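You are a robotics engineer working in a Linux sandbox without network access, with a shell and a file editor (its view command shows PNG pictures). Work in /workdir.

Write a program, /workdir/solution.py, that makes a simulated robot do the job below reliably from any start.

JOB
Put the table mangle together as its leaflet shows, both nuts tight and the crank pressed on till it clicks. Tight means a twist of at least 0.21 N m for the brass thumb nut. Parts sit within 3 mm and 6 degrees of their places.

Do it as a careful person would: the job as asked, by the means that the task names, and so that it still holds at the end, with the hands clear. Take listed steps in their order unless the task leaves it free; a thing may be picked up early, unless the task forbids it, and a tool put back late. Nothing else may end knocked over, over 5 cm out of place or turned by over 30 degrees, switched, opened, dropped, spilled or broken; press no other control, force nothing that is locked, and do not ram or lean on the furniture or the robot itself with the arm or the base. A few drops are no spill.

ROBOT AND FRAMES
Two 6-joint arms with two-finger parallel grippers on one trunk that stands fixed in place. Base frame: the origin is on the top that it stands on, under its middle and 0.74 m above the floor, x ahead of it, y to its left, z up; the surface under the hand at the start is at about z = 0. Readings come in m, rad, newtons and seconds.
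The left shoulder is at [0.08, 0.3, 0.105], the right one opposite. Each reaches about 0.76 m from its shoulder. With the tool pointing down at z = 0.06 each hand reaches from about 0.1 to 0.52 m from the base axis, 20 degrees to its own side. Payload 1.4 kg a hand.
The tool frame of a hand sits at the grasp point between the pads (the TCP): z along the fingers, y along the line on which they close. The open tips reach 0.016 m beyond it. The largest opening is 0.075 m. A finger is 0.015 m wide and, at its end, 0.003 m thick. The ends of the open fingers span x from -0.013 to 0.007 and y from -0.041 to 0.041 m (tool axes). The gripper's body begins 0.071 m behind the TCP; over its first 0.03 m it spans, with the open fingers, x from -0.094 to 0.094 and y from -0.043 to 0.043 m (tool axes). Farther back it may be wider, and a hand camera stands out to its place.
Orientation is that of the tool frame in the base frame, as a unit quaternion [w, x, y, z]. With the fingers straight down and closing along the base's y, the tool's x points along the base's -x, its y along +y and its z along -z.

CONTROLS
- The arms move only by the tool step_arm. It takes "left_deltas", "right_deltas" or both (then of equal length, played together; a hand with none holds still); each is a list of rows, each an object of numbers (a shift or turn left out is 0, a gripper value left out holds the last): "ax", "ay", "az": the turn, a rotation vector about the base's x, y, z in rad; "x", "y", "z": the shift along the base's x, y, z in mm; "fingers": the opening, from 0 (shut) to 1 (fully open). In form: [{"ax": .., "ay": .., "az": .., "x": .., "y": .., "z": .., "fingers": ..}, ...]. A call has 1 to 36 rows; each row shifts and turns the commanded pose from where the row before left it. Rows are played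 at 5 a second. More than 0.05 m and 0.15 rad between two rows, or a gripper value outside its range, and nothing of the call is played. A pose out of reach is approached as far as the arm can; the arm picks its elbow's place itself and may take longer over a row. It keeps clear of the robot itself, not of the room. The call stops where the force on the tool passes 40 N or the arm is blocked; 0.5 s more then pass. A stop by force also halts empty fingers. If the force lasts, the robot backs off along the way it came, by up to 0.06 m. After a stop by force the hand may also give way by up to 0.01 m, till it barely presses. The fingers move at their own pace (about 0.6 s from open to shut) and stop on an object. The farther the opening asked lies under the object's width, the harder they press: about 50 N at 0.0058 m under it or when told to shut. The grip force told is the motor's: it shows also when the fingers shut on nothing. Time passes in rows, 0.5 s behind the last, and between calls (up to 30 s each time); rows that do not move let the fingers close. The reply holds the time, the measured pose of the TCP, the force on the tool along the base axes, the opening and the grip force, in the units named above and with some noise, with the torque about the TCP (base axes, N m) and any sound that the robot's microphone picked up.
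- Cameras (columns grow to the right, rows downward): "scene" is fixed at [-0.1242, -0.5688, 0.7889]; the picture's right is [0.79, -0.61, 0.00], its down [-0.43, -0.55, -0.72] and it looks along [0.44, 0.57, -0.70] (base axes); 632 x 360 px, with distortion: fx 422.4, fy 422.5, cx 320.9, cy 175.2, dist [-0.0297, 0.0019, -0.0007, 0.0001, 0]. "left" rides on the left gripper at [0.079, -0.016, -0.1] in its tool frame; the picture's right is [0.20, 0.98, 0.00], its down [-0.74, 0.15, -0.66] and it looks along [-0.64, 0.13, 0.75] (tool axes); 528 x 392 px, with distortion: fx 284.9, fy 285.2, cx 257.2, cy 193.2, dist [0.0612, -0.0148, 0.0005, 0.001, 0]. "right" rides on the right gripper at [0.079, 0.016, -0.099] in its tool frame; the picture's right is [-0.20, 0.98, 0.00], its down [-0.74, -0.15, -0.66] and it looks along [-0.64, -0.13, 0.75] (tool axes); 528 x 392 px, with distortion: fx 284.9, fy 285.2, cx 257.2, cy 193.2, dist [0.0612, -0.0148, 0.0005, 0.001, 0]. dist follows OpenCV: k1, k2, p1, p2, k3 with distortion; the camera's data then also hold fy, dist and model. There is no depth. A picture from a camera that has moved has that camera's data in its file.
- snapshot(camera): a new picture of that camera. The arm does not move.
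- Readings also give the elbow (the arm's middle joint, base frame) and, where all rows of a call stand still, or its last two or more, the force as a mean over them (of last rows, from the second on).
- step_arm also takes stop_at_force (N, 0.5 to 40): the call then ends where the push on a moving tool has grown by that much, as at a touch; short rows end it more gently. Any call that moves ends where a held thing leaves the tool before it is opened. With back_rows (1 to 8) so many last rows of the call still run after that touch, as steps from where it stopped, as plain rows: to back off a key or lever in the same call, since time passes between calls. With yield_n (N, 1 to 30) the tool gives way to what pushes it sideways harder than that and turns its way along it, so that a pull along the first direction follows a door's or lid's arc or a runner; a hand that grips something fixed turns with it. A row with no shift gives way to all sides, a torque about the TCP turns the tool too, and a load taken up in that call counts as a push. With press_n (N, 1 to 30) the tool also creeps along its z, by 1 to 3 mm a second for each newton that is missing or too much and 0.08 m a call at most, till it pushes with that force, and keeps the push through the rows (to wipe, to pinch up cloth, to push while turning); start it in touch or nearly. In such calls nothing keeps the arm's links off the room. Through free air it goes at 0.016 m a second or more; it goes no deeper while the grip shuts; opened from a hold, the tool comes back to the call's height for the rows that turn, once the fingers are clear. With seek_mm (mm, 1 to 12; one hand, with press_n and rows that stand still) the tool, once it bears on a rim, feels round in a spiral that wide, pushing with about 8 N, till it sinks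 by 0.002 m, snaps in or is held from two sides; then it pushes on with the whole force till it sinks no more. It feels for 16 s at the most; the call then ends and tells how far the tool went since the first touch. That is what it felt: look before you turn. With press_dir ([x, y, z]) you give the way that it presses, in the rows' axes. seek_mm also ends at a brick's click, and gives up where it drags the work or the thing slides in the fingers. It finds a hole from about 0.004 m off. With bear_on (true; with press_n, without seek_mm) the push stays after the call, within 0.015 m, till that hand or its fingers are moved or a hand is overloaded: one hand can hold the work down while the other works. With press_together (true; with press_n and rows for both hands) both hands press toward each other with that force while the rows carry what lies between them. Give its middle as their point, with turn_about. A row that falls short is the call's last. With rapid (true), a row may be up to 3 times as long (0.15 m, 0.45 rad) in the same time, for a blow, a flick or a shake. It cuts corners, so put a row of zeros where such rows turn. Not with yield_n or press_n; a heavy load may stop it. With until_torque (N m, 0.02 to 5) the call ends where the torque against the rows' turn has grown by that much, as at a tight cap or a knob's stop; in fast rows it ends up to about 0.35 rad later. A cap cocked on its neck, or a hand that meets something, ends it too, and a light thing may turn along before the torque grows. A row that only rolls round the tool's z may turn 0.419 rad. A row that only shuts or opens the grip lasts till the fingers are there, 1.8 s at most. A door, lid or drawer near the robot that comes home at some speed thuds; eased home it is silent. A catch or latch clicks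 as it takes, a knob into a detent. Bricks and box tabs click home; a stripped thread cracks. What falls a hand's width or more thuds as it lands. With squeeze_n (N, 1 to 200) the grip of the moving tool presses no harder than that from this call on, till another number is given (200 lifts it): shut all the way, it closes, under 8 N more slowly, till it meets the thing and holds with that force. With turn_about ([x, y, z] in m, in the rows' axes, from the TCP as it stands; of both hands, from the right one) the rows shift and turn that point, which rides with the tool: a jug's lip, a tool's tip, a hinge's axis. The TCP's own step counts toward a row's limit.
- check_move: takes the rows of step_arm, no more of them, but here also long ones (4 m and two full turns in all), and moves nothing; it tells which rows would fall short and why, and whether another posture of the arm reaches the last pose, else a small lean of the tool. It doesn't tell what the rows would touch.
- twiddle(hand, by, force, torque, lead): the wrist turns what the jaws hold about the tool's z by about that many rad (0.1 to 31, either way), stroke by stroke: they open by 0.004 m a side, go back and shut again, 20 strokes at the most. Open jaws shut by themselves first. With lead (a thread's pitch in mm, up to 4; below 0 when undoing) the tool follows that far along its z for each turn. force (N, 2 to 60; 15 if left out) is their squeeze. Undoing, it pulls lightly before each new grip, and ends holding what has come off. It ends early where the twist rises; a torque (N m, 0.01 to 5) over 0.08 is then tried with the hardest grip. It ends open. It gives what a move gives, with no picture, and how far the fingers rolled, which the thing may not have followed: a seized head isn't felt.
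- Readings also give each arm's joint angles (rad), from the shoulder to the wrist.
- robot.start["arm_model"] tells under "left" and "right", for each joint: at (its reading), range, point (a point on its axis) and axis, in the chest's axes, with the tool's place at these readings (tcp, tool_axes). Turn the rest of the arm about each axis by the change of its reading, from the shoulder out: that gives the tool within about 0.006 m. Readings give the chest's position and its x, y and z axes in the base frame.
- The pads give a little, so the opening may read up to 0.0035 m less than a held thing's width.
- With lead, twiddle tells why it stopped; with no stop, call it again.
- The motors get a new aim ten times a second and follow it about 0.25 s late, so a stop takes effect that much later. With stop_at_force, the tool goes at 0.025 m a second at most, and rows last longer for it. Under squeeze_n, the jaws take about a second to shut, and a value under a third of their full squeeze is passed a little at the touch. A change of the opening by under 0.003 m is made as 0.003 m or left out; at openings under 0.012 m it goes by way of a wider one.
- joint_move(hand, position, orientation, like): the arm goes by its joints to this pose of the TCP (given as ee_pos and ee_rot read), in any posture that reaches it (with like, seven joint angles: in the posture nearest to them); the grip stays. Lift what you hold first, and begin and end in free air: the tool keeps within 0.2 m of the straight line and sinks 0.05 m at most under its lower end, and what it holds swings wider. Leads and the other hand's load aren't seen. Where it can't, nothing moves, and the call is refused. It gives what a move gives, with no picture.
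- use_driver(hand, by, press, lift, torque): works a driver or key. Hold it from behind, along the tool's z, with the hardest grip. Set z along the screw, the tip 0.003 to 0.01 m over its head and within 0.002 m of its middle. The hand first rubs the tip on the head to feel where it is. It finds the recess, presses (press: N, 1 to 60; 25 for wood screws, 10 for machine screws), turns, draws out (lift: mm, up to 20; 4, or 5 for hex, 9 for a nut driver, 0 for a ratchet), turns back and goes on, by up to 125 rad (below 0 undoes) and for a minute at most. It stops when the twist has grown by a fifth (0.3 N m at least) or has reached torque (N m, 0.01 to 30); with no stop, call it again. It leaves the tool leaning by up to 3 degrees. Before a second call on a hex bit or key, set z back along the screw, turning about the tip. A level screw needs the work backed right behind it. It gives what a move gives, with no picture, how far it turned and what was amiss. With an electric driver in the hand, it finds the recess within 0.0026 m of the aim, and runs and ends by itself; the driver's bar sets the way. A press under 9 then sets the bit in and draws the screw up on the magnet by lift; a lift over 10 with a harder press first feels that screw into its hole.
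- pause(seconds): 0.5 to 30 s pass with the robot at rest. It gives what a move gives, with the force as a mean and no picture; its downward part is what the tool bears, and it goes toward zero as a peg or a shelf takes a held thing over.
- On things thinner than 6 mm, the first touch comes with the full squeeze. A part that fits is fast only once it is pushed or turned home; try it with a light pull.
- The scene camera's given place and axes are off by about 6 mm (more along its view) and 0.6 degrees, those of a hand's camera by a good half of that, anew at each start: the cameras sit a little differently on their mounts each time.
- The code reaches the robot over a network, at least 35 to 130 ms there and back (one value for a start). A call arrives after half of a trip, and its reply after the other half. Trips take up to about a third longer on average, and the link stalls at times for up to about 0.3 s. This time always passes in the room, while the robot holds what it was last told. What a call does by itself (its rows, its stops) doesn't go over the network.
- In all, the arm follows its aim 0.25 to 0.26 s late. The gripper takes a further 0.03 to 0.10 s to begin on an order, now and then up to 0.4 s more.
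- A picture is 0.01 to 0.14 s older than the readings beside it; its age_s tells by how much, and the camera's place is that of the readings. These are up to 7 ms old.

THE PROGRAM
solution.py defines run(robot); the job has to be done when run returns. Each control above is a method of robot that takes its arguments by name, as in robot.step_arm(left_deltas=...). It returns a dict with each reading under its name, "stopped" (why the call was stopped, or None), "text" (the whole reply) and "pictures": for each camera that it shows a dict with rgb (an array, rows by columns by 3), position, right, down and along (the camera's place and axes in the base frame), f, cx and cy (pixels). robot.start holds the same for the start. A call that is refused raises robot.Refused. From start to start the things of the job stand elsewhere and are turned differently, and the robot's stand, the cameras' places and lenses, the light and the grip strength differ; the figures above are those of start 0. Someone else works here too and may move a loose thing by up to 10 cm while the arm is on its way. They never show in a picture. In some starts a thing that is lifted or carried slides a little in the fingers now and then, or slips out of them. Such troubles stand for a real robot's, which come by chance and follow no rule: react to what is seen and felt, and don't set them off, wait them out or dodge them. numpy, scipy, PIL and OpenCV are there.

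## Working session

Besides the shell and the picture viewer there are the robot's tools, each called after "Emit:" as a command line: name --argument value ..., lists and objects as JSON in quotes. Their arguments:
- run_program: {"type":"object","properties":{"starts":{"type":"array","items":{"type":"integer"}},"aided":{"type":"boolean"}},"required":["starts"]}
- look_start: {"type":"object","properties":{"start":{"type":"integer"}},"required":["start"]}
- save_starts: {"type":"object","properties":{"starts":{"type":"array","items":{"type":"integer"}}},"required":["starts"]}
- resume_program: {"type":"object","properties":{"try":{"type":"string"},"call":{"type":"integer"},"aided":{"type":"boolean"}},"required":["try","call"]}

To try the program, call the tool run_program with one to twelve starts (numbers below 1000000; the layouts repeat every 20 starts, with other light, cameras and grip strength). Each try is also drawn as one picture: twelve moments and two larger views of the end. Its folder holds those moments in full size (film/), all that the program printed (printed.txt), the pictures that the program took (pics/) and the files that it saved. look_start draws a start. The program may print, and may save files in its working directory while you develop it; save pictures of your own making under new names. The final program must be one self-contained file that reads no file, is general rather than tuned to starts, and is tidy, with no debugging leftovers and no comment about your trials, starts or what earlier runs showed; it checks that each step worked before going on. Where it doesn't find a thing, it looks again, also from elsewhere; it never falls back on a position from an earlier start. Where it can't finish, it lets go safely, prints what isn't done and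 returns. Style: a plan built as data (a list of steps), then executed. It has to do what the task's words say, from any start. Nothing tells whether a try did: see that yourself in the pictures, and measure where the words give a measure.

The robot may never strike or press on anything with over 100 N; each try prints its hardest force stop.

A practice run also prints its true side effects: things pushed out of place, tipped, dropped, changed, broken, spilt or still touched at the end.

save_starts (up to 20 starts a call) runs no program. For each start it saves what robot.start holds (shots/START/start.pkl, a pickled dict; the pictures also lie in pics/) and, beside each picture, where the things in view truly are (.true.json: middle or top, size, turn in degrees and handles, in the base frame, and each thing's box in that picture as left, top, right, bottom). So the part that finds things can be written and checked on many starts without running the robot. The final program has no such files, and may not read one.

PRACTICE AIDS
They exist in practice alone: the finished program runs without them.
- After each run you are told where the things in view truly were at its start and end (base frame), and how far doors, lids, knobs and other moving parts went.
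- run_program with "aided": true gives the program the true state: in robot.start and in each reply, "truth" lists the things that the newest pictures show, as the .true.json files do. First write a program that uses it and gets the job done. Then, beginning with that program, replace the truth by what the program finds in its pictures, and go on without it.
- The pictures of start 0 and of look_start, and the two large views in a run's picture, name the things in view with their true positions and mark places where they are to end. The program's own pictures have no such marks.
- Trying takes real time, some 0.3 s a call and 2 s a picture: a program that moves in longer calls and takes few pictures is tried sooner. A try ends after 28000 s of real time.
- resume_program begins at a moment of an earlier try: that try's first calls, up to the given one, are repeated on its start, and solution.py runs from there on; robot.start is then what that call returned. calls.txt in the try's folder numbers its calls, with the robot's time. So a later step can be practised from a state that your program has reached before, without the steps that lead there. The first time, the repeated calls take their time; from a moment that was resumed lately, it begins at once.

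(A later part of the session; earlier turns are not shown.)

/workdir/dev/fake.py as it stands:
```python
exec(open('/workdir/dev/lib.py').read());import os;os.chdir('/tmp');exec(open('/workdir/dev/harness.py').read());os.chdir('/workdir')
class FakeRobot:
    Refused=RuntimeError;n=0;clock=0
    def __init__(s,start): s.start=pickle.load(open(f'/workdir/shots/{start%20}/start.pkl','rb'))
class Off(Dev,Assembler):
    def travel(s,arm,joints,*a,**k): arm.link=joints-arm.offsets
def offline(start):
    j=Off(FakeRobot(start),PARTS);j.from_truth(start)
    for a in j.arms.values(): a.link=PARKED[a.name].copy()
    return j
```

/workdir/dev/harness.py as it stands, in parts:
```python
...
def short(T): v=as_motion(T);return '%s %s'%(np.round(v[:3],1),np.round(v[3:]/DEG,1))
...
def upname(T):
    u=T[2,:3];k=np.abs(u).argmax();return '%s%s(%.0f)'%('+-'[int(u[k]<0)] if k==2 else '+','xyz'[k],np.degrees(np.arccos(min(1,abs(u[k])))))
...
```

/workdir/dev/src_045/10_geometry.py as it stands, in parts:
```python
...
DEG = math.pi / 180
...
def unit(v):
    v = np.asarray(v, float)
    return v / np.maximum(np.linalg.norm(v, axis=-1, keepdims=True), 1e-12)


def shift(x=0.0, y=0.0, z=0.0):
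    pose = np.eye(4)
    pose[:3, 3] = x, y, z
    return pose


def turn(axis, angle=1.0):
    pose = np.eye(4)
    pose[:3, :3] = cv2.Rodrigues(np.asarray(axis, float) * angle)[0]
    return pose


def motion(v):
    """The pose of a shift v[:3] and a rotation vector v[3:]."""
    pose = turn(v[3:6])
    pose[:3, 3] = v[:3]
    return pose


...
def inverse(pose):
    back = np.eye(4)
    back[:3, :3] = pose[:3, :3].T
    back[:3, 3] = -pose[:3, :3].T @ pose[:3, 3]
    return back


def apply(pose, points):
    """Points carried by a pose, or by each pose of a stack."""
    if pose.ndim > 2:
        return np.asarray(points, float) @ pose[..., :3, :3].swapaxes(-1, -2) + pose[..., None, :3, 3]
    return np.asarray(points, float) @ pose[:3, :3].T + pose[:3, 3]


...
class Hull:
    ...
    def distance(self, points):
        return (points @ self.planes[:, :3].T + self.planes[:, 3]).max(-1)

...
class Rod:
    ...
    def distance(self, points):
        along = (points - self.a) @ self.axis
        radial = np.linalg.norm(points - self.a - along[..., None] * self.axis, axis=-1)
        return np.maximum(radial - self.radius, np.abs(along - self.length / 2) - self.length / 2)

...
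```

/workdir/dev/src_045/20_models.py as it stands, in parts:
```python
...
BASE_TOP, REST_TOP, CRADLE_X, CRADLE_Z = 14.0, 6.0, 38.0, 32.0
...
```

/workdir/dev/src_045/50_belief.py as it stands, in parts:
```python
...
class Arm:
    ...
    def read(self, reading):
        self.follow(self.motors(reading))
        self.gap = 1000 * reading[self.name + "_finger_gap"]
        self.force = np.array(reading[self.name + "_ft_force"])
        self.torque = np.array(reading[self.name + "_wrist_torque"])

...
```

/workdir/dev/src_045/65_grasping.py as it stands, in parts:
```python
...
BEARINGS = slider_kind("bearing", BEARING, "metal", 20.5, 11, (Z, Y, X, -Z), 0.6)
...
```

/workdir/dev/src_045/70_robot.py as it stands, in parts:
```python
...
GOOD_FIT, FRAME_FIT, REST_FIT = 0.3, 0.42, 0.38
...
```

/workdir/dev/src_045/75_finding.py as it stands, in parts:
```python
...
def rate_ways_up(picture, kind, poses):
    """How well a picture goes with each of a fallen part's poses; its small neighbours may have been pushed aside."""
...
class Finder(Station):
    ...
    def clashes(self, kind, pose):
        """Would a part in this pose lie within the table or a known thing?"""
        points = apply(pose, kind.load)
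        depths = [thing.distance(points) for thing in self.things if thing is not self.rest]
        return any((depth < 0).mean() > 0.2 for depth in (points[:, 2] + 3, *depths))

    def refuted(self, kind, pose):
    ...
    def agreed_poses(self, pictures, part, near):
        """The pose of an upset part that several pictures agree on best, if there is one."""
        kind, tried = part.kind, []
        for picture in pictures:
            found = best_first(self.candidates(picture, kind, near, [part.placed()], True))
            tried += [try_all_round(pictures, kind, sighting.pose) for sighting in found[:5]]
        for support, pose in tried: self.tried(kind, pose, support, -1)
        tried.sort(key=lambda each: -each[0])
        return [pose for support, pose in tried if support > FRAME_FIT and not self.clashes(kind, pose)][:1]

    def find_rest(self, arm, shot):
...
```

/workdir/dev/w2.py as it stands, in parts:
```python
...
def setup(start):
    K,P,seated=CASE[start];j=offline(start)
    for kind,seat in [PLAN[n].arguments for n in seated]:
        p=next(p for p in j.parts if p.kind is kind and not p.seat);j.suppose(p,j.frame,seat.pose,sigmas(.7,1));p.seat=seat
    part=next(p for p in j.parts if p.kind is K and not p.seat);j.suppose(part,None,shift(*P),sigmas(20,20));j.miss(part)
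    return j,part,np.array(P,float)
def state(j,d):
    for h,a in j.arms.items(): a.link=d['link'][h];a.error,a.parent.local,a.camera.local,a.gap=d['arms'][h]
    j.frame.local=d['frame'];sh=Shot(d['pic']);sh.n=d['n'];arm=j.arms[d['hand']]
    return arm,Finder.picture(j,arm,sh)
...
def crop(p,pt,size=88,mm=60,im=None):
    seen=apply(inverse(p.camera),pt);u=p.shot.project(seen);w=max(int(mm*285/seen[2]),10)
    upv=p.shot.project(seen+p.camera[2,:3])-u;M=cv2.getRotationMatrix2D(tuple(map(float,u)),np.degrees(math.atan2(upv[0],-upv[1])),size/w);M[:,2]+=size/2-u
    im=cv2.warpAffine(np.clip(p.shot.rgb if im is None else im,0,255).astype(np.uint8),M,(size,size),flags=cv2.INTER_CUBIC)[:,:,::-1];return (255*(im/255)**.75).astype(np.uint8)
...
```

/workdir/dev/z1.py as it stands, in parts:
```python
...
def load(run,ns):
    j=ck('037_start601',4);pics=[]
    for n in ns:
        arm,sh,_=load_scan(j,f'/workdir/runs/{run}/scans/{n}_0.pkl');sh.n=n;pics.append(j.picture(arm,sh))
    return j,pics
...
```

View /tmp/a822.png

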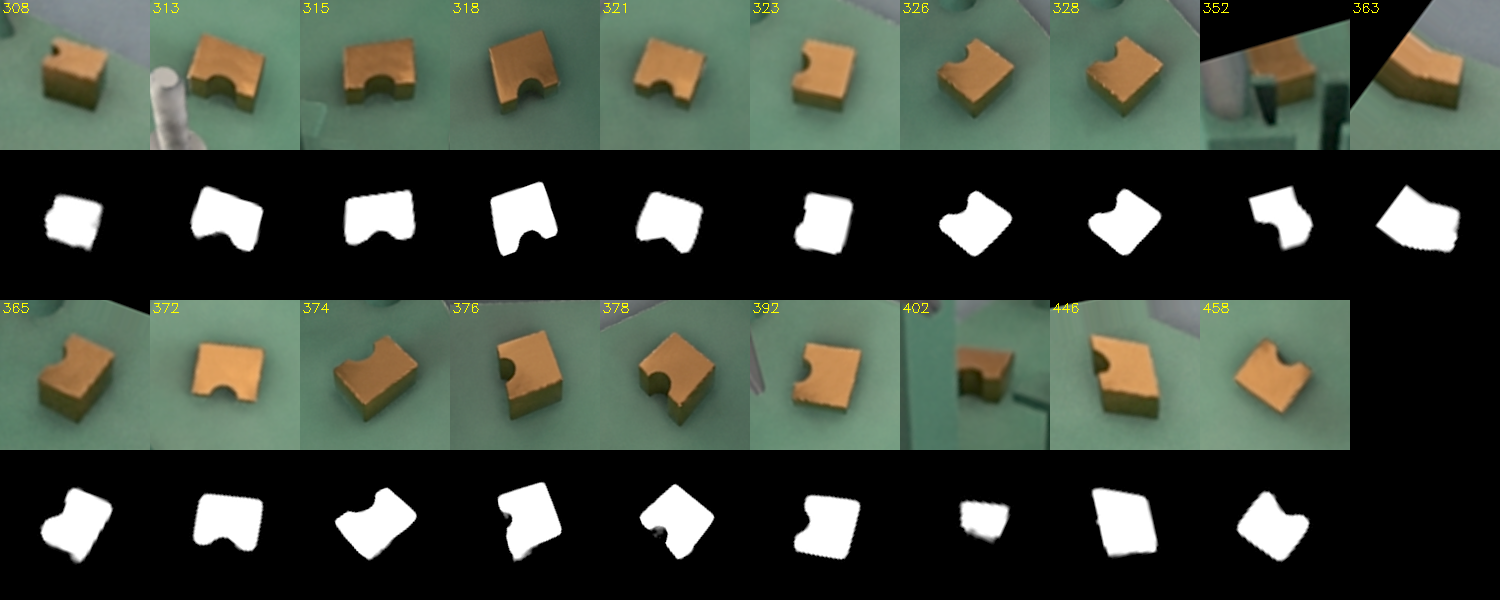

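View /tmp/a829.png

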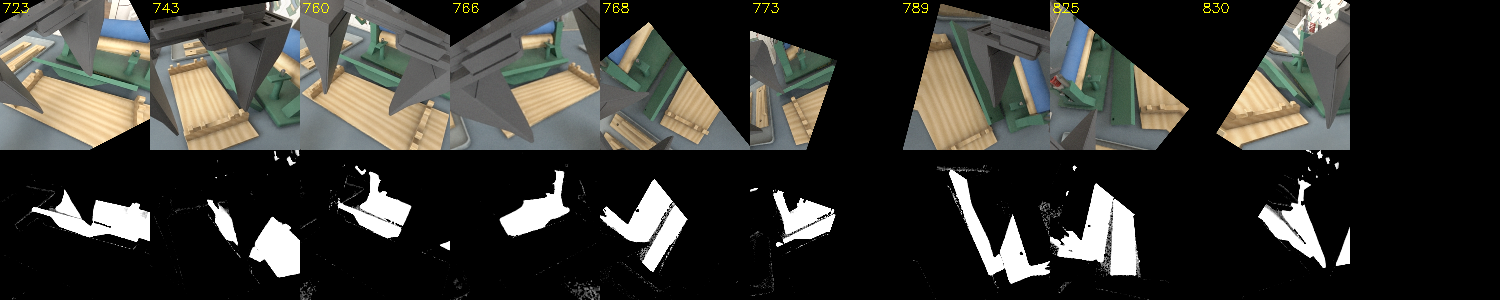

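```bash
cd /workdir && cat > /tmp/t.py <<'EOF'
__name__='x';exec(open('/workdir/dev/w2.py').read())
j,part,P=setup(829);ims=[]
for d in pickle.load(open('/tmp/cal_829.pkl','rb')):
    if d['n'] in (723,760,768,773,789,825):
        arm,p=state(j,d);ims.append(crop(p,P,400,330))
cv2.imwrite('/tmp/a.png',np.vstack([np.hstack(ims[:3]),np.hstack(ims[3:])]))
j,part,P=setup(822);D={d['n']:d for d in pickle.load(open('/tmp/cal_822.pkl','rb'))}
Off.matched=lambda *a:None
Off.tried=lambda s,k,pose,sup,b:print('  ',short(pose),'%.2f'%sup,upname(pose),'clash',s.clashes(k,pose),(j.frame.distance(apply(pose,k.load))<0).mean()) if b==-1 else None
for ns in [(321,323,326),(372,374,376)]:
    pics=[state(j,D[n])[1] for n in ns];part.local=motion(np.r_[465,14,21.5,np.array([19,-117,-117])*DEG])
    print(ns,[short(x) for x in j.agreed_poses(pics,part,lambda pts:np.linalg.norm(pts-P,axis=-1)<45)])
EOF
OMP_NUM_THREADS=1 python3 /tmp/t.py | cut -c1-120 | awk 'NR%2==1 || /^\(/'
```

```text
   [459.4  38.9  17.6] [89.6 12.9 13.9] 0.55 +y(1) clash True 0.4166666666666667
   [466.3  15.8  17.8] [  17.7 -118.7 -118.5] 0.66 +y(0) clash True 0.4166666666666667
   [461.9  27.9  38.3] [-167.8  -25.4    1.8] 0.29 -z(10) clash False 0.05128205128205128
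   [466.3  15.7  17.8] [  17.6 -118.7 -118.5] 0.66 +y(0) clash True 0.4166666666666667
   [466.3  15.7  17.8] [  17.6 -118.7 -118.5] 0.65 +y(0) clash True 0.4166666666666667
   [466.3  15.7  17.8] [  17.6 -118.7 -118.5] 0.65 +y(0) clash True 0.4166666666666667
   [466.3  15.7  17.8] [  17.7 -118.8 -118.4] 0.66 +y(0) clash True 0.4166666666666667
   [466.3  15.7  17.8] [  17.7 -118.7 -118.5] 0.66 +y(0) clash True 0.4166666666666667
(321, 323, 326) []
   [466.9  13.1  21.7] [  16.7 -120.8 -116.7] 0.59 +y(2) clash False 0.16666666666666666
   [466.8  13.1  21.7] [  16.7 -120.7 -116.8] 0.57 +y(2) clash False 0.16666666666666666
   [459.3  12.2  32.3] [-64.1 -80.8 -54.9] 0.32 +x(8) clash False 0.0
   [466.8  13.1  21.7] [  16.6 -120.8 -116.7] 0.59 +y(2) clash False 0.16025641025641027
   [466.9  13.1  21.7] [  16.7 -120.8 -116.7] 0.59 +y(2) clash False 0.1794871794871795
   [466.9  13.1  21.7] [  16.7 -120.8 -116.7] 0.59 +y(2) clash False 0.16666666666666666
   [466.8  13.1  21.7] [  16.7 -120.8 -116.7] 0.59 +y(2) clash False 0.16025641025641027
   [466.9  13.1  21.6] [  16.6 -120.9 -116.7] 0.58 +y(2) clash False 0.1858974358974359
(372, 374, 376) ['[466.9  13.1  21.7] [  16.7 -120.8 -116.7]']
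```

View /tmp/a.png

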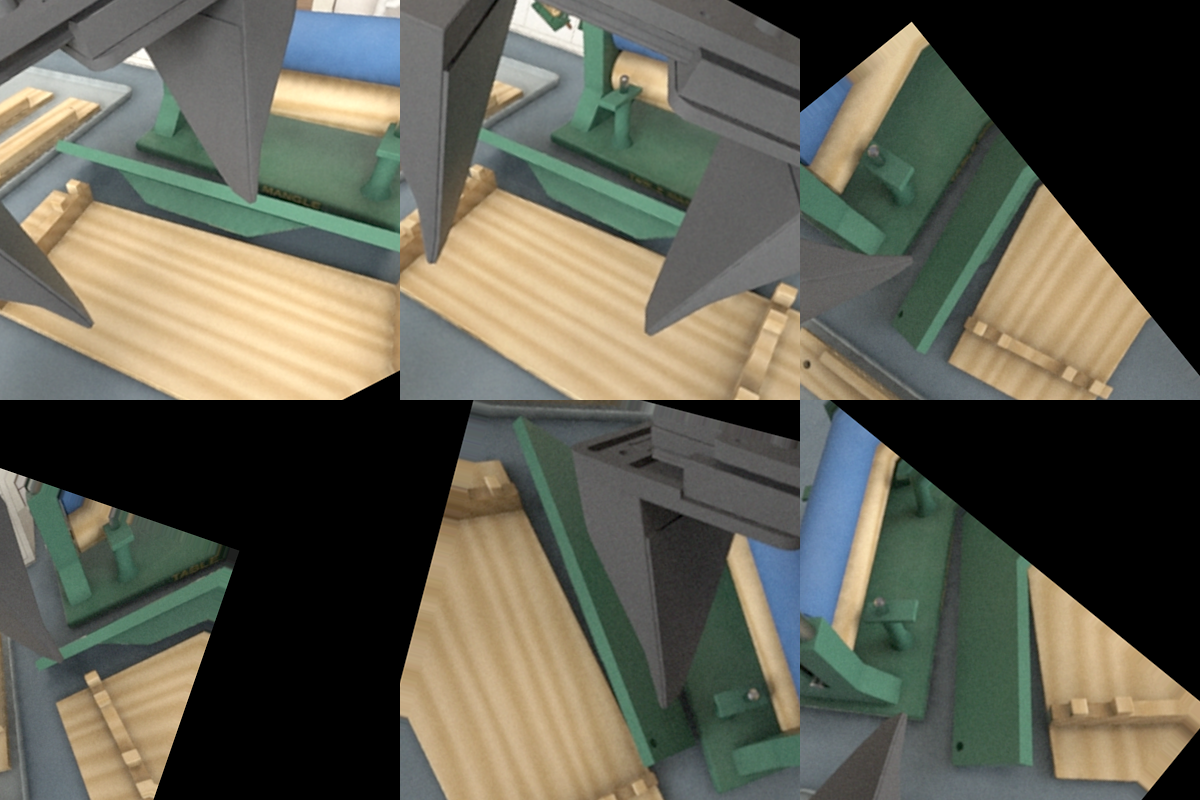

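```bash
cd /workdir && export OMP_NUM_THREADS=1 OPENBLAS_NUM_THREADS=1; grep -h "left the tool\|slipped" runs/03[45]_*/printed.txt runs/045_*/printed.txt runs/02[4-9]*/printed.txt 2>/dev/null | cut -c1-60; grep -h "TROUBLE.*left the tool" runs/0*/log.txt | cut -c1-70 | sed 's/TROUBLE #[0-9]* //' | cut -d: -f1 | sort | uniq -c
cat > /tmp/t.py <<'EOF'
__name__='x';exec(open('/workdir/dev/w2.py').read())
j,part,P=setup(822);D={d['n']:d for d in pickle.load(open('/tmp/cal_822.pkl','rb'))}
pose=motion(np.r_[466.9,13.1,21.7,np.array([16.7,-120.8,-116.7])*DEG]);pivot=shift(z=12)
poses=[pose@pivot@turn(Y,a*DEG)@inverse(pivot) for a in range(0,360,90)]
for n in (313,315,318,321,323,326,328,365,372,374,376,378,392,446,458):
    p=state(j,D[n])[1];w=p.camera[:3,3]-P;print(n,'d %.0f up %.2f'%(np.linalg.norm(w),unit(w)[2]),np.array(rate_ways_up(p,BEARINGS,poses)))
EOF
(python3 /tmp/t.py > /tmp/t.txt 2>&1 & (python3 dev/w1.py 045_start828 828 150 420 > /tmp/w828c.txt 2>&1; timeout 100 python3 dev/w2.py 828 > /tmp/w828.txt 2>&1); wait); cat /tmp/t.txt; grep SIGHT /tmp/w828.txt; cat src/60_planning.py | sed -n 1,110p
```

```text
fit the left spring: stopped in row 4 (right hand): the held
fit the rear feed board: stopped in row 5 (left hand): the h
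fit the left bearing: stopped in row 9 (left hand): the held
fit the left bearing: stopped in row 8 (right hand): the hel
fit the left bearing: stopped in row 31 (left hand): the hel
fit the left bearing: stopped in row 7 (right hand): the hel
fit the left bearing: stopped in row 6 (right hand): the hel
fit the rear feed board: stopped in row 6 (left hand): the h
fit the left bearing: stopped in row 29 (left hand): the hel
fit the top beam: stopped in row 31 (left hand): the held th
#90 fit the right bearing: stopped in row 6 (right hand): th
#97 fit the right bearing: stopped in row 6 (right hand): th
#249 fit the left bearing: stopped in row 7 (right hand): th
#1320 fit the crank: stopped in row 8 (right hand): the held
#1001 fit the rear feed board: stopped in row 7 (left hand):
#1128 fit the crank: stopped in row 6 (right hand): the held
#703 fit the left nut: the nut has slipped out
#773 fit the left nut: the nut has slipped out
#132 fit the left bearing: stopped in row 9 (right hand): th
#469 fit the top beam: stopped in row 9 (left hand): the hel
#589 fit the left nut: stopped in row 6 (right hand): the he
#610 fit the left nut: stopped in row 6 (right hand): the he
#533 fit the top beam: stopped in row 4 (left hand): the hel
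#1259 fit the crank: stopped in row 7 (right hand): the held
#143 fit the left bearing: stopped in row 9 (left hand): the
#191 fit the left bearing: stopped in row 4 (left hand): the
#113 fit the left bearing: stopped in row 9 (right hand): th
      1 TROUBLE bL stopped in row 5 (left hand)
      3 fit the crank
      8 fit the left bearing
      2 fit the left nut
      1 fit the left pressure block
      1 fit the rear feed board
      5 fit the right bearing
      4 fit the right nut
      3 fit the top beam
313 d 342 up 0.82 [1.44 0.43 0.52 0.32]
315 d 341 up 0.82 [1.6  0.57 0.63 0.48]
318 d 214 up 0.94 [1.43 0.26 0.57 0.25]
321 d 336 up 0.91 [1.34 0.3  0.54 0.31]
323 d 347 up 0.83 [1.48 0.43 0.68 0.39]
326 d 219 up 0.83 [1.   0.39 0.46 0.31]
328 d 221 up 0.83 [0.94 0.33 0.42 0.29]
365 d 381 up 0.69 [0.94 0.43 0.48 0.31]
372 d 307 up 0.99 [0.69 0.28 0.4  0.3 ]
374 d 216 up 0.82 [1.09 0.4  0.47 0.39]
376 d 218 up 0.82 [1.48 0.36 0.51 0.36]
378 d 217 up 0.82 [1.32 0.22 0.48 0.34]
392 d 276 up 0.95 [1.08 0.27 0.53 0.29]
446 d 414 up 0.73 [1.54 0.33 0.67 0.36]
458 d 312 up 0.99 [0.75 0.2  0.37 0.2 ]
   SIGHT #167 0.1s []
   SIGHT #176 2.8s []
   SIGHT #199 4.4s []
   SIGHT #203 4.7s [('bearing', '1.00', (418, 225, 27))]
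   SIGHT #206 7.1s [('bearing', '0.96', (442, 225, 24))]
   SIGHT #208 6.1s [('bearing', '0.91', (432, 225, 10))]
   SIGHT #211 4.9s []
   SIGHT #216 4.7s []
   SIGHT #218 3.4s [('bearing', '0.93', (420, 227, 27))]
   SIGHT #220 4.0s [('bearing', '0.93', (420, 228, 27))]
   SIGHT #224 4.6s [('bearing', '0.93', (427, 226, 11))]
   SIGHT #226 4.5s []
   SIGHT #228 6.5s []
   SIGHT #233 6.1s [('bearing', '1.09', (417, 226, 27))]
   SIGHT #235 4.9s []
   SIGHT #238 4.3s []
   SIGHT #241 4.1s []
   SIGHT #244 4.1s []
   SIGHT #246 2.6s [('bearing', '1.04', (421, 230, 25))]
   SIGHT #248 1.6s [('bearing', '1.08', (417, 228, 27))]
   SIGHT #250 3.5s [('bearing', '0.95', (438, 226, 24))]
   SIGHT #252 5.6s []


# ----------------------------------------------------------------------------
# Free space, routes and viewpoints
# ----------------------------------------------------------------------------

POLE_RADIUS = 75.0
FAR = 40.0
DICE = np.random.default_rng(0)


def box_distance(points, middle, half):
    out = np.abs(points - middle) - half
    return np.linalg.norm(np.maximum(out, 0), axis=-1) + np.minimum(out.max(-1), 0)


def leeway(arm, joints, gap):
    """How far the hand is from the zones that the robot keeps it out of, and the wrist from the arm's own axis."""
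    poses, balls = link_poses(np.eye(4), joints - arm.offsets), hand_balls(arm.name, round(gap))
    balls = balls[(balls[:, 3] > 7) | (np.arange(len(balls)) % 3 == 0)]
    centres = apply(poses[-1], balls[:, :3])
    feet = [box_distance(centres, (0, y, 0), (22, 82, 54)) for y in (0, -600 * SIDE[arm.name])]
    turret = box_distance(centres @ poses[0][:, :3, :3], (10, 0, 116), (37, 15, 28))
    wrist = (poses[4][:, :3, 3] * poses[0][:, :3, 0]).sum(1)
    return np.minimum((np.min([*feet, turret], 0) - balls[:, 3] - 21).min(1), wrist - 22)


def arm_balls(arm, joints, gap, load=None):
    """Centres (for each set of joint angles) and radii of the balls that fill an arm and its load."""
    poses = link_poses(arm.parent.local, joints)
    groups = [(poses[k], balls) for k, balls in LINK_BALLS.items()] + [(poses[-1], hand_balls(arm.name, round(gap)))]
    if load is not None:
        groups.append((poses[-1], np.c_[load, np.full(len(load), 2.0)]))
    return (np.concatenate([apply(pose, balls[:, :3]) for pose, balls in groups], -2),
            np.concatenate([balls[:, 3] for _, balls in groups]))


class Space:
    """The free space of one arm among placed solids, zones to keep out of and the other arm."""

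    def __init__(self, arm, placed, zones, other, other_postures):
        self.arm, self.zones = arm, zones
        points = [apply(pose, solid.surface) for solid, pose in placed]
        self.tree = cKDTree(np.vstack(points + [-1000 * Z]), balanced_tree=False, compact_nodes=False)
        centres, radii = arm_balls(other, np.atleast_2d(other_postures), other.gap)
        picks = (radii > 10) | (np.arange(len(radii)) % 6 == 0)
        bases = [apply(each.parent.local, BASE_BALLS[:, :3]) for each in (arm, other)]
        self.balls = np.vstack([*centres[:, picks], *bases])
        self.radii = np.r_[np.tile(radii[picks] + 20, len(centres)), BASE_BALLS[:, 3] + 5, BASE_BALLS[:, 3] + 14]

    def clearance(self, joints, gap, load=None, floor=0.0):
        """The least room round the arm for each set of joint angles, up to FAR."""
        joints = np.atleast_2d(joints)
        centres, radii = arm_balls(self.arm, joints, gap, load)
        upper = len(LINK_BALLS[1])
        room = np.minimum(centres[..., 2] - floor, np.hypot(centres[..., 0], centres[..., 1]) - POLE_RADIUS)
        for zone in self.zones:
            room = np.minimum(room, zone.distance(centres))
        for group in (radii < 15, radii >= 15):
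            near = self.tree.query(centres[:, group], distance_upper_bound=FAR + radii[group].max())[0]
            room[:, group] = np.minimum(room[:, group], near)
        room = np.minimum(np.minimum((room - radii).min(1), leeway(self.arm, joints, gap)), FAR)
        picks = np.flatnonzero((radii > 10) | (np.arange(len(radii)) % 6 == 0))
        picks = picks[picks >= upper + len(LINK_BALLS[2])]
        outer = centres[:, picks]
        between = cdist(outer.reshape(-1, 3), self.balls).reshape(*outer.shape[:2], len(self.balls)) - self.radii
        own = np.linalg.norm(outer[:, :, None] - centres[:, None, :upper], axis=3) - radii[:upper] - 14
        return np.minimum(room, (np.minimum(between.min(2), own.min(2)) - radii[picks]).min(1))

    def passable(self, a, b, gap, load, margins):
        """Is the straight way between two postures clear? Near an end its own margin will do."""
        span = max(np.abs(b - a) @ LEVER, 1)
        parts = spread(0, 1, 12 / span)
        eased = np.minimum(margins[0] + 0.15 * span * parts, margins[2] + 0.15 * span * (1 - parts))
        needed = np.minimum(margins[1], eased)
        joints = a + np.outer(parts, b - a)
        return all((self.clearance(joints[k::5], gap, load) >= needed[k::5]).all()
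                   for k in (2, 0, 4, 1, 3) if k < len(parts))

    def waypoints(self, start, goal, scatter):
        """Random postures round two ends and between them, mostly higher up."""
        parts = np.clip(DICE.uniform(-0.15, 1.15, (700, 1)), 0, 1)
        lifts = DICE.uniform(0, 0.7, parts.shape) * (0, -0.7, 0, -0.6, 0, 0)
        strays = scatter * DICE.normal(size=(len(parts), 6)) * (0.5, 1, 1, 1, 1, 1)
        ways = [start + parts * (goal - start) + lifts + strays]
        for tool in link_poses(self.arm.parent.local, np.array([start, goal]))[-1]:
            steps = [30 * Z, 60 * Z, 100 * Z, *DICE.normal(40 * Z, 45, (50, 3))]
            ways.append(self.arm.solve(np.array([shift(*step) @ tool for step in steps])))
        ways = np.vstack(ways)
        return ways[self.arm.room(ways) > 0.04]

    def route(self, start, goal, gap, load, margin):
        """Postures to pass through on a clear way, or None."""
        first, last = np.minimum(self.clearance(np.array([start, goal]), gap, load) - 1, margin)
        if self.passable(start, goal, gap, load, (first, margin, last)):
            return [goal]
        ways = self.waypoints(start, goal, DICE.uniform(0.2, 0.4))
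        rooms = np.concatenate([self.clearance(batch, gap, load) for batch in np.array_split(ways, 8)])
        ways, rooms = np.vstack([start, goal, ways[rooms > margin + 2]]), np.r_[FAR, FAR, rooms[rooms > margin + 2]]

        @lru_cache(maxsize=None)
        def clear(a, b):
            margins = first if a == 0 else margin, margin, last if b == 1 else margin
            return self.passable(ways[a], ways[b], gap, load, margins)

        costs = cdist(ways * LEVER, ways * LEVER, "cityblock") ** 1.6 * (1 + 20 / rooms + 20 / rooms[:, None])
        for _ in range(150):
            before, chain = dijkstra(costs, indices=0, return_predecessors=True)[1], [1]
            while chain[0] > 0:
                chain.insert(0, before[chain[0]])
```

```bash
cd /workdir && export OMP_NUM_THREADS=1 OPENBLAS_NUM_THREADS=1; python3 - <<'EOF'
import re
p='src/75_finding.py';s=open(p).read()
s=s.replace('''        """Would a part in this pose lie within the table or a known thing?"""
        points = apply(pose, kind.load)
        depths = [thing.distance(points) for thing in self.things if thing is not self.rest]
        return any((depth < 0).mean() > 0.2 for depth in (points[:, 2] + 3, *depths))
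''','''        """Would a part in this pose, or a little higher, lie well within the table or a known thing?"""
        points = apply(pose, kind.load) + 4 * Z
        depths = [thing.distance(points) for thing in self.things if thing is not self.rest]
        return any((depth < -1.5).mean() > 0.2 for depth in (points[:, 2], *depths))

    def grounded(self, kind, pose):
        """A pose raised out of the table or the frame's base."""
        points = apply(pose, kind.load)
        floor = BASE_TOP * (self.frame.distance(points * (1, 1, 0) + BASE_TOP / 2 * Z) < -5)
        return shift(z=max(0.0, np.percentile(floor - points[:, 2], 93))) @ pose
''')
s=s.replace('''        return [pose for support, pose in tried if support > FRAME_FIT and not self.clashes(kind, pose)][:1]
''','''        poses = [pose for support, pose in tried if support > FRAME_FIT and not self.clashes(kind, pose)]
        return [self.grounded(kind, pose) for pose in poses[:1]]
''')
open(p,'w').write(s)
EOF
grep -n "clashes" src/*.py; sed -n 1,117p src/40_arm.py
cat > /tmp/t.py <<'EOF'
__name__='x';exec(open('/workdir/dev/w2.py').read())
j,part,P=setup(828);D={d['n']:d for d in pickle.load(open('/tmp/cal_828.pkl','rb'))}
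ims=[crop(state(j,D[n])[1],P,200,110) for n in (203,206,208,211,216,218,220,224,226,228,233,235,238,241)]
cv2.imwrite('/tmp/a.png',np.vstack([np.hstack(ims[:7]),np.hstack(ims[7:])]))
Off.matched=lambda *a:None
Off.tried=lambda s,k,pose,sup,b:print('  ',short(pose),'%.2f'%sup,upname(pose),'clash',s.clashes(k,pose)) if b==-1 and sup>.4 else None
for ns in [(206,208,211),(235,238,241)]:
    pics=[state(j,D[n])[1] for n in ns]
    r=j.agreed_poses(pics,part,lambda pts:np.linalg.norm(pts-P,axis=-1)<45);print(ns,[(short(x),short(inverse(j.frame.local)@x)) for x in r])
EOF
python3 /tmp/t.py
```

```text
src/75_finding.py:259:    def clashes(self, kind, pose):
src/75_finding.py:290:            for attempt in (try_level, try_leaning) if not self.clashes(kind, pose) else ():
src/75_finding.py:324:        poses = [pose for support, pose in tried if support > FRAME_FIT and not self.clashes(kind, pose)]
src/80_handling.py:318:        free = [pose @ shift(z=-22) for pose in self.cradles() if not self.clashes(kind, pose)]


# ----------------------------------------------------------------------------
# The arm: kinematics and shape. Joints: base, shoulder, elbow, pitch, yaw, roll.
# ----------------------------------------------------------------------------

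SIDE = {"left": 1, "right": -1}
UPPER, FORE, BEND = 264.0, math.hypot(245, 60), math.atan2(60, 245)
LINKS = np.array([(0, 0, 0), (20, 0, 105), (0, 0, UPPER), (-60, 0, 245), (0, 0, 74), (0, 0, 0), (44, 0, 166.4)])
AXES = (2, 1, 1, 1, 0, 2)
LOWEST = np.array([-2.58, -1.535, BEND + 0.22, -1.535, -1.535, -2.059])
HIGHEST = np.array([2.58, 2.059, 3.054, 1.535, 1.535, 2.059])
FULL_GAP = 75.0


def arm_base(hand):
    return shift(60, 300 * SIDE[hand], 0)


def camera_mount(hand):
    mount = shift(79.2, -16 * SIDE[hand], -99.6)
    mount[:3, :3] = Rotation.from_euler("xyz", [-41.107, 0, 90 - 11.7 * SIDE[hand]], degrees=True).as_matrix()
    return mount


def link_poses(base, joints):
    """The poses of the six links and of the tool, for one set of joint angles or a stack of them."""
    joints = np.asarray(joints, float)
    cos, sin = np.cos(joints), np.sin(joints)
    pose, poses = base, []
    for k, axis in enumerate(AXES):
        i, j = (axis + 1) % 3, (axis + 2) % 3
        step = np.tile(shift(*LINKS[k]), joints.shape[:-1] + (1, 1))
        step[..., i, i] = step[..., j, j] = cos[..., k]
        step[..., j, i], step[..., i, j] = sin[..., k], -sin[..., k]
        pose = pose @ step
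        poses.append(pose)
    return poses + [pose @ shift(*LINKS[6])]


def solve_joints(base, tool):
    """Joint angles for a tool pose or a stack of them; nan where the arm is too short."""
    tool = inverse(base) @ tool
    wrist = tool[..., :3, 3] - tool[..., :3, :3] @ LINKS[6]
    swing = np.arctan2(wrist[..., 1], wrist[..., 0])
    cos, sin = np.cos(swing)[..., None], np.sin(swing)[..., None]
    out, side = cos * tool[..., 0, :] + sin * tool[..., 1, :], cos * tool[..., 1, :] - sin * tool[..., 0, :]
    pitch = np.arctan2(out[..., 2], tool[..., 2, 2]) % (2 * math.pi)
    far = np.hypot(wrist[..., 0], wrist[..., 1]) - LINKS[1, 0] - LINKS[4, 2] * np.sin(pitch)
    high = wrist[..., 2] - LINKS[1, 2] - LINKS[4, 2] * np.cos(pitch)
    cosine = (far ** 2 + high ** 2 - UPPER ** 2 - FORE ** 2) / (2 * UPPER * FORE)
    elbow = np.arccos(np.where(np.abs(cosine) < 1, cosine, np.nan))
    shoulder = np.arctan2(far, high) - np.arctan2(FORE * np.sin(elbow), UPPER + FORE * np.cos(elbow))
    return np.stack([swing, shoulder, elbow + BEND, pitch - shoulder - elbow - BEND,
                     -np.arcsin(np.clip(side[..., 2], -1, 1)), np.arctan2(side[..., 0], side[..., 1])], -1)


def joint_room(joints):
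    """How far the joints are from their limits, the stretched arm and the wrist's dead point."""
    room = np.minimum(joints - LOWEST, HIGHEST - joints).min(-1)
    room = np.minimum(room, np.minimum(0.8 * (joints[..., 2] - BEND - 0.36), 1.4 - np.abs(joints[..., 4])))
    return np.nan_to_num(room, nan=-9.0)


def finger_pieces(side, gap):
    def section(z, near, outer):
        part = (9.8 - z) / 66.8
        return [(x, y, z) for x in (near, -6 - 62 * part) for y in (-0.8 + 3.9 * part, outer)]

    tip = [(x, y, z) for x, z in ((7.9, 13.2), (-6, 9.8)) for y in (-0.8, 2.4)]
    knee, root = section(-13, 7.7, 7.2), section(-55.1, 7.9, 24.5)
    foot = [(x, y, -64) for x in (7.9, -68) for y in (4.1, 24.5)]
    return [Hull((np.array(corners) + gap / 2 * Y) * (1, side, 1), "grey")
            for corners in (tip + knee, knee + root + foot)]


@lru_cache(maxsize=None)
def fingers_solid(gap):
    return Solid(finger_pieces(1, gap) + finger_pieces(-1, gap), 2.5)


OWN_PALM = Solid([box((-94, 12), (-75, 75), (-110, -62), "grey")], 50)
WRIST = Solid([box((-96, 12), (-45, 45), (-95, -62), "grey"), Rod((-44, 0, -95), (-44, 0, -200), 36, "grey"),
               Rod((-15, 0, -114), (100, 0, -108), 22, "grey")], 50)


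def finger_balls():
    """Balls (x, y, z, radius) that fill the finger whose pad lies at y = 0."""
    balls = []
    for z, far, radius in ((13, -8, 2), (9.5, -11, 2), (5.5, -14, 2.3), (1, -17, 2.7), (-5, -22, 3.2), (-12, -28, 3.8),
                           (-21, -36, 5.5), (-32, -50, 8), (-45, -76, 10.5), (-59, -98, 13.5)):
        balls += [(x, radius, z, radius) for x in spread(far + radius, 8 - radius, 1.7 * radius)]
    return np.array(balls)


def ball_row(start, end, radius):
    count = int(np.linalg.norm(np.subtract(end, start)) / radius) + 2
    return [(*point, radius) for point in np.linspace(start, end, count)]


FINGER_BALLS = finger_balls()
LINK_BALLS = {
    1: np.array(ball_row((0, 0, 110), (0, 0, 215), 36) + [(0, 0, UPPER, 48)]),
    2: np.array(ball_row((-60, 0, 40), (-60, 0, 245), 33) + [(-55, 0, 30, 44)]),
    3: np.array(ball_row((0, 0, 0), (-45, 0, 40), 36) + [(-66, 0, 74, 42)]),
    5: np.array(ball_row((0, 0, 0), (0, 0, 60), 36)),
}
BASE_BALLS = np.array(ball_row((0, 0, 20), (0, 0, 70), 44) + [(20, y, 105, 38) for y in (-14, 14)])


@lru_cache(maxsize=None)
def hand_balls(hand, gap):
    palm = [(x, y, -80, 13) for x in spread(-83, -1, 21) for y in spread(-31, 31, 23)]
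    camera = camera_mount(hand)
    bracket = ball_row((-15, 0, -116), camera[:3, 3] - 14 * camera[:3, 2], 11) + [(*apply(camera, -12 * Z), 19)]
    fingers = [(FINGER_BALLS + (0, gap / 2, 0, 0)) * (1, s, 1, 1) for s in BOTH]
    return np.vstack([*fingers, palm, bracket])
   [444.7 226.   23.1] [ -0.4 -90.1   2.5] 0.48 +x(2) clash False
   [445.  226.   22.8] [ -0.5 -90.3   2.6] 0.48 +x(2) clash False
   [445.  226.   22.8] [ -0.4 -90.3   2.5] 0.48 +x(2) clash False
   [430.4 225.9  11.8] [ -11.6   -1.6 -177.6] 0.41 +z(8) clash False
   [430.8 226.   11.3] [ -11.4   -1.5 -177.5] 0.41 +z(7) clash False
   [445.3 226.1  22.4] [ -0.5 -90.4   2.5] 0.48 +x(2) clash False
   [445.3 226.1  22.5] [ -0.5 -90.4   2.6] 0.48 +x(2) clash False
   [444.8 226.   22.9] [ -0.4 -90.2   2.6] 0.48 +x(2) clash False
   [422.  225.5  21.5] [125.6   4.2 127.4] 0.48 +x(3) clash False
   [444.9 226.   22.9] [ -0.4 -90.2   2.6] 0.48 +x(2) clash False
   [434.5 226.5  34.3] [177.6   3.1 -10.9] 0.44 -z(7) clash False
   [434.2 226.4  34.7] [177.9   3.1 -11.2] 0.43 -z(7) clash False
(206, 208, 211) [('[422.  225.5  27.5] [125.6   4.2 127.4]', '[ 36.1 100.8  27.5] [124.3   1.  125.9]')]
   [419.9 225.   27.2] [-126.5   -4.  -125.2] 0.47 +x(1) clash False
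   [443.1 226.   27. ] [  1.7 -87.6   2.6] 0.40 +x(2) clash False
   [443.1 226.1  27. ] [  1.8 -87.6   2.5] 0.41 +x(2) clash False
   [443.1 226.   27.1] [  1.7 -87.7   2.6] 0.40 +x(2) clash False
   [443.1 226.   27.1] [  1.8 -87.6   2.6] 0.40 +x(2) clash False
   [432.3 224.7  42.8] [176.6   4.7  -3.4] 0.41 -z(4) clash False
   [419.9 225.1  27.1] [-126.5   -3.8 -125.2] 0.44 +x(1) clash False
   [419.9 225.   27.2] [-126.8   -4.  -125. ] 0.45 +x(1) clash False
   [419.9 225.   27.2] [-126.6   -4.1 -125.1] 0.45 +x(1) clash False
(235, 238, 241) [('[419.9 225.   27.7] [-126.5   -4.  -125.2]', '[ 34.1 100.5  27.7] [127.9   0.8 126.5]')]
```

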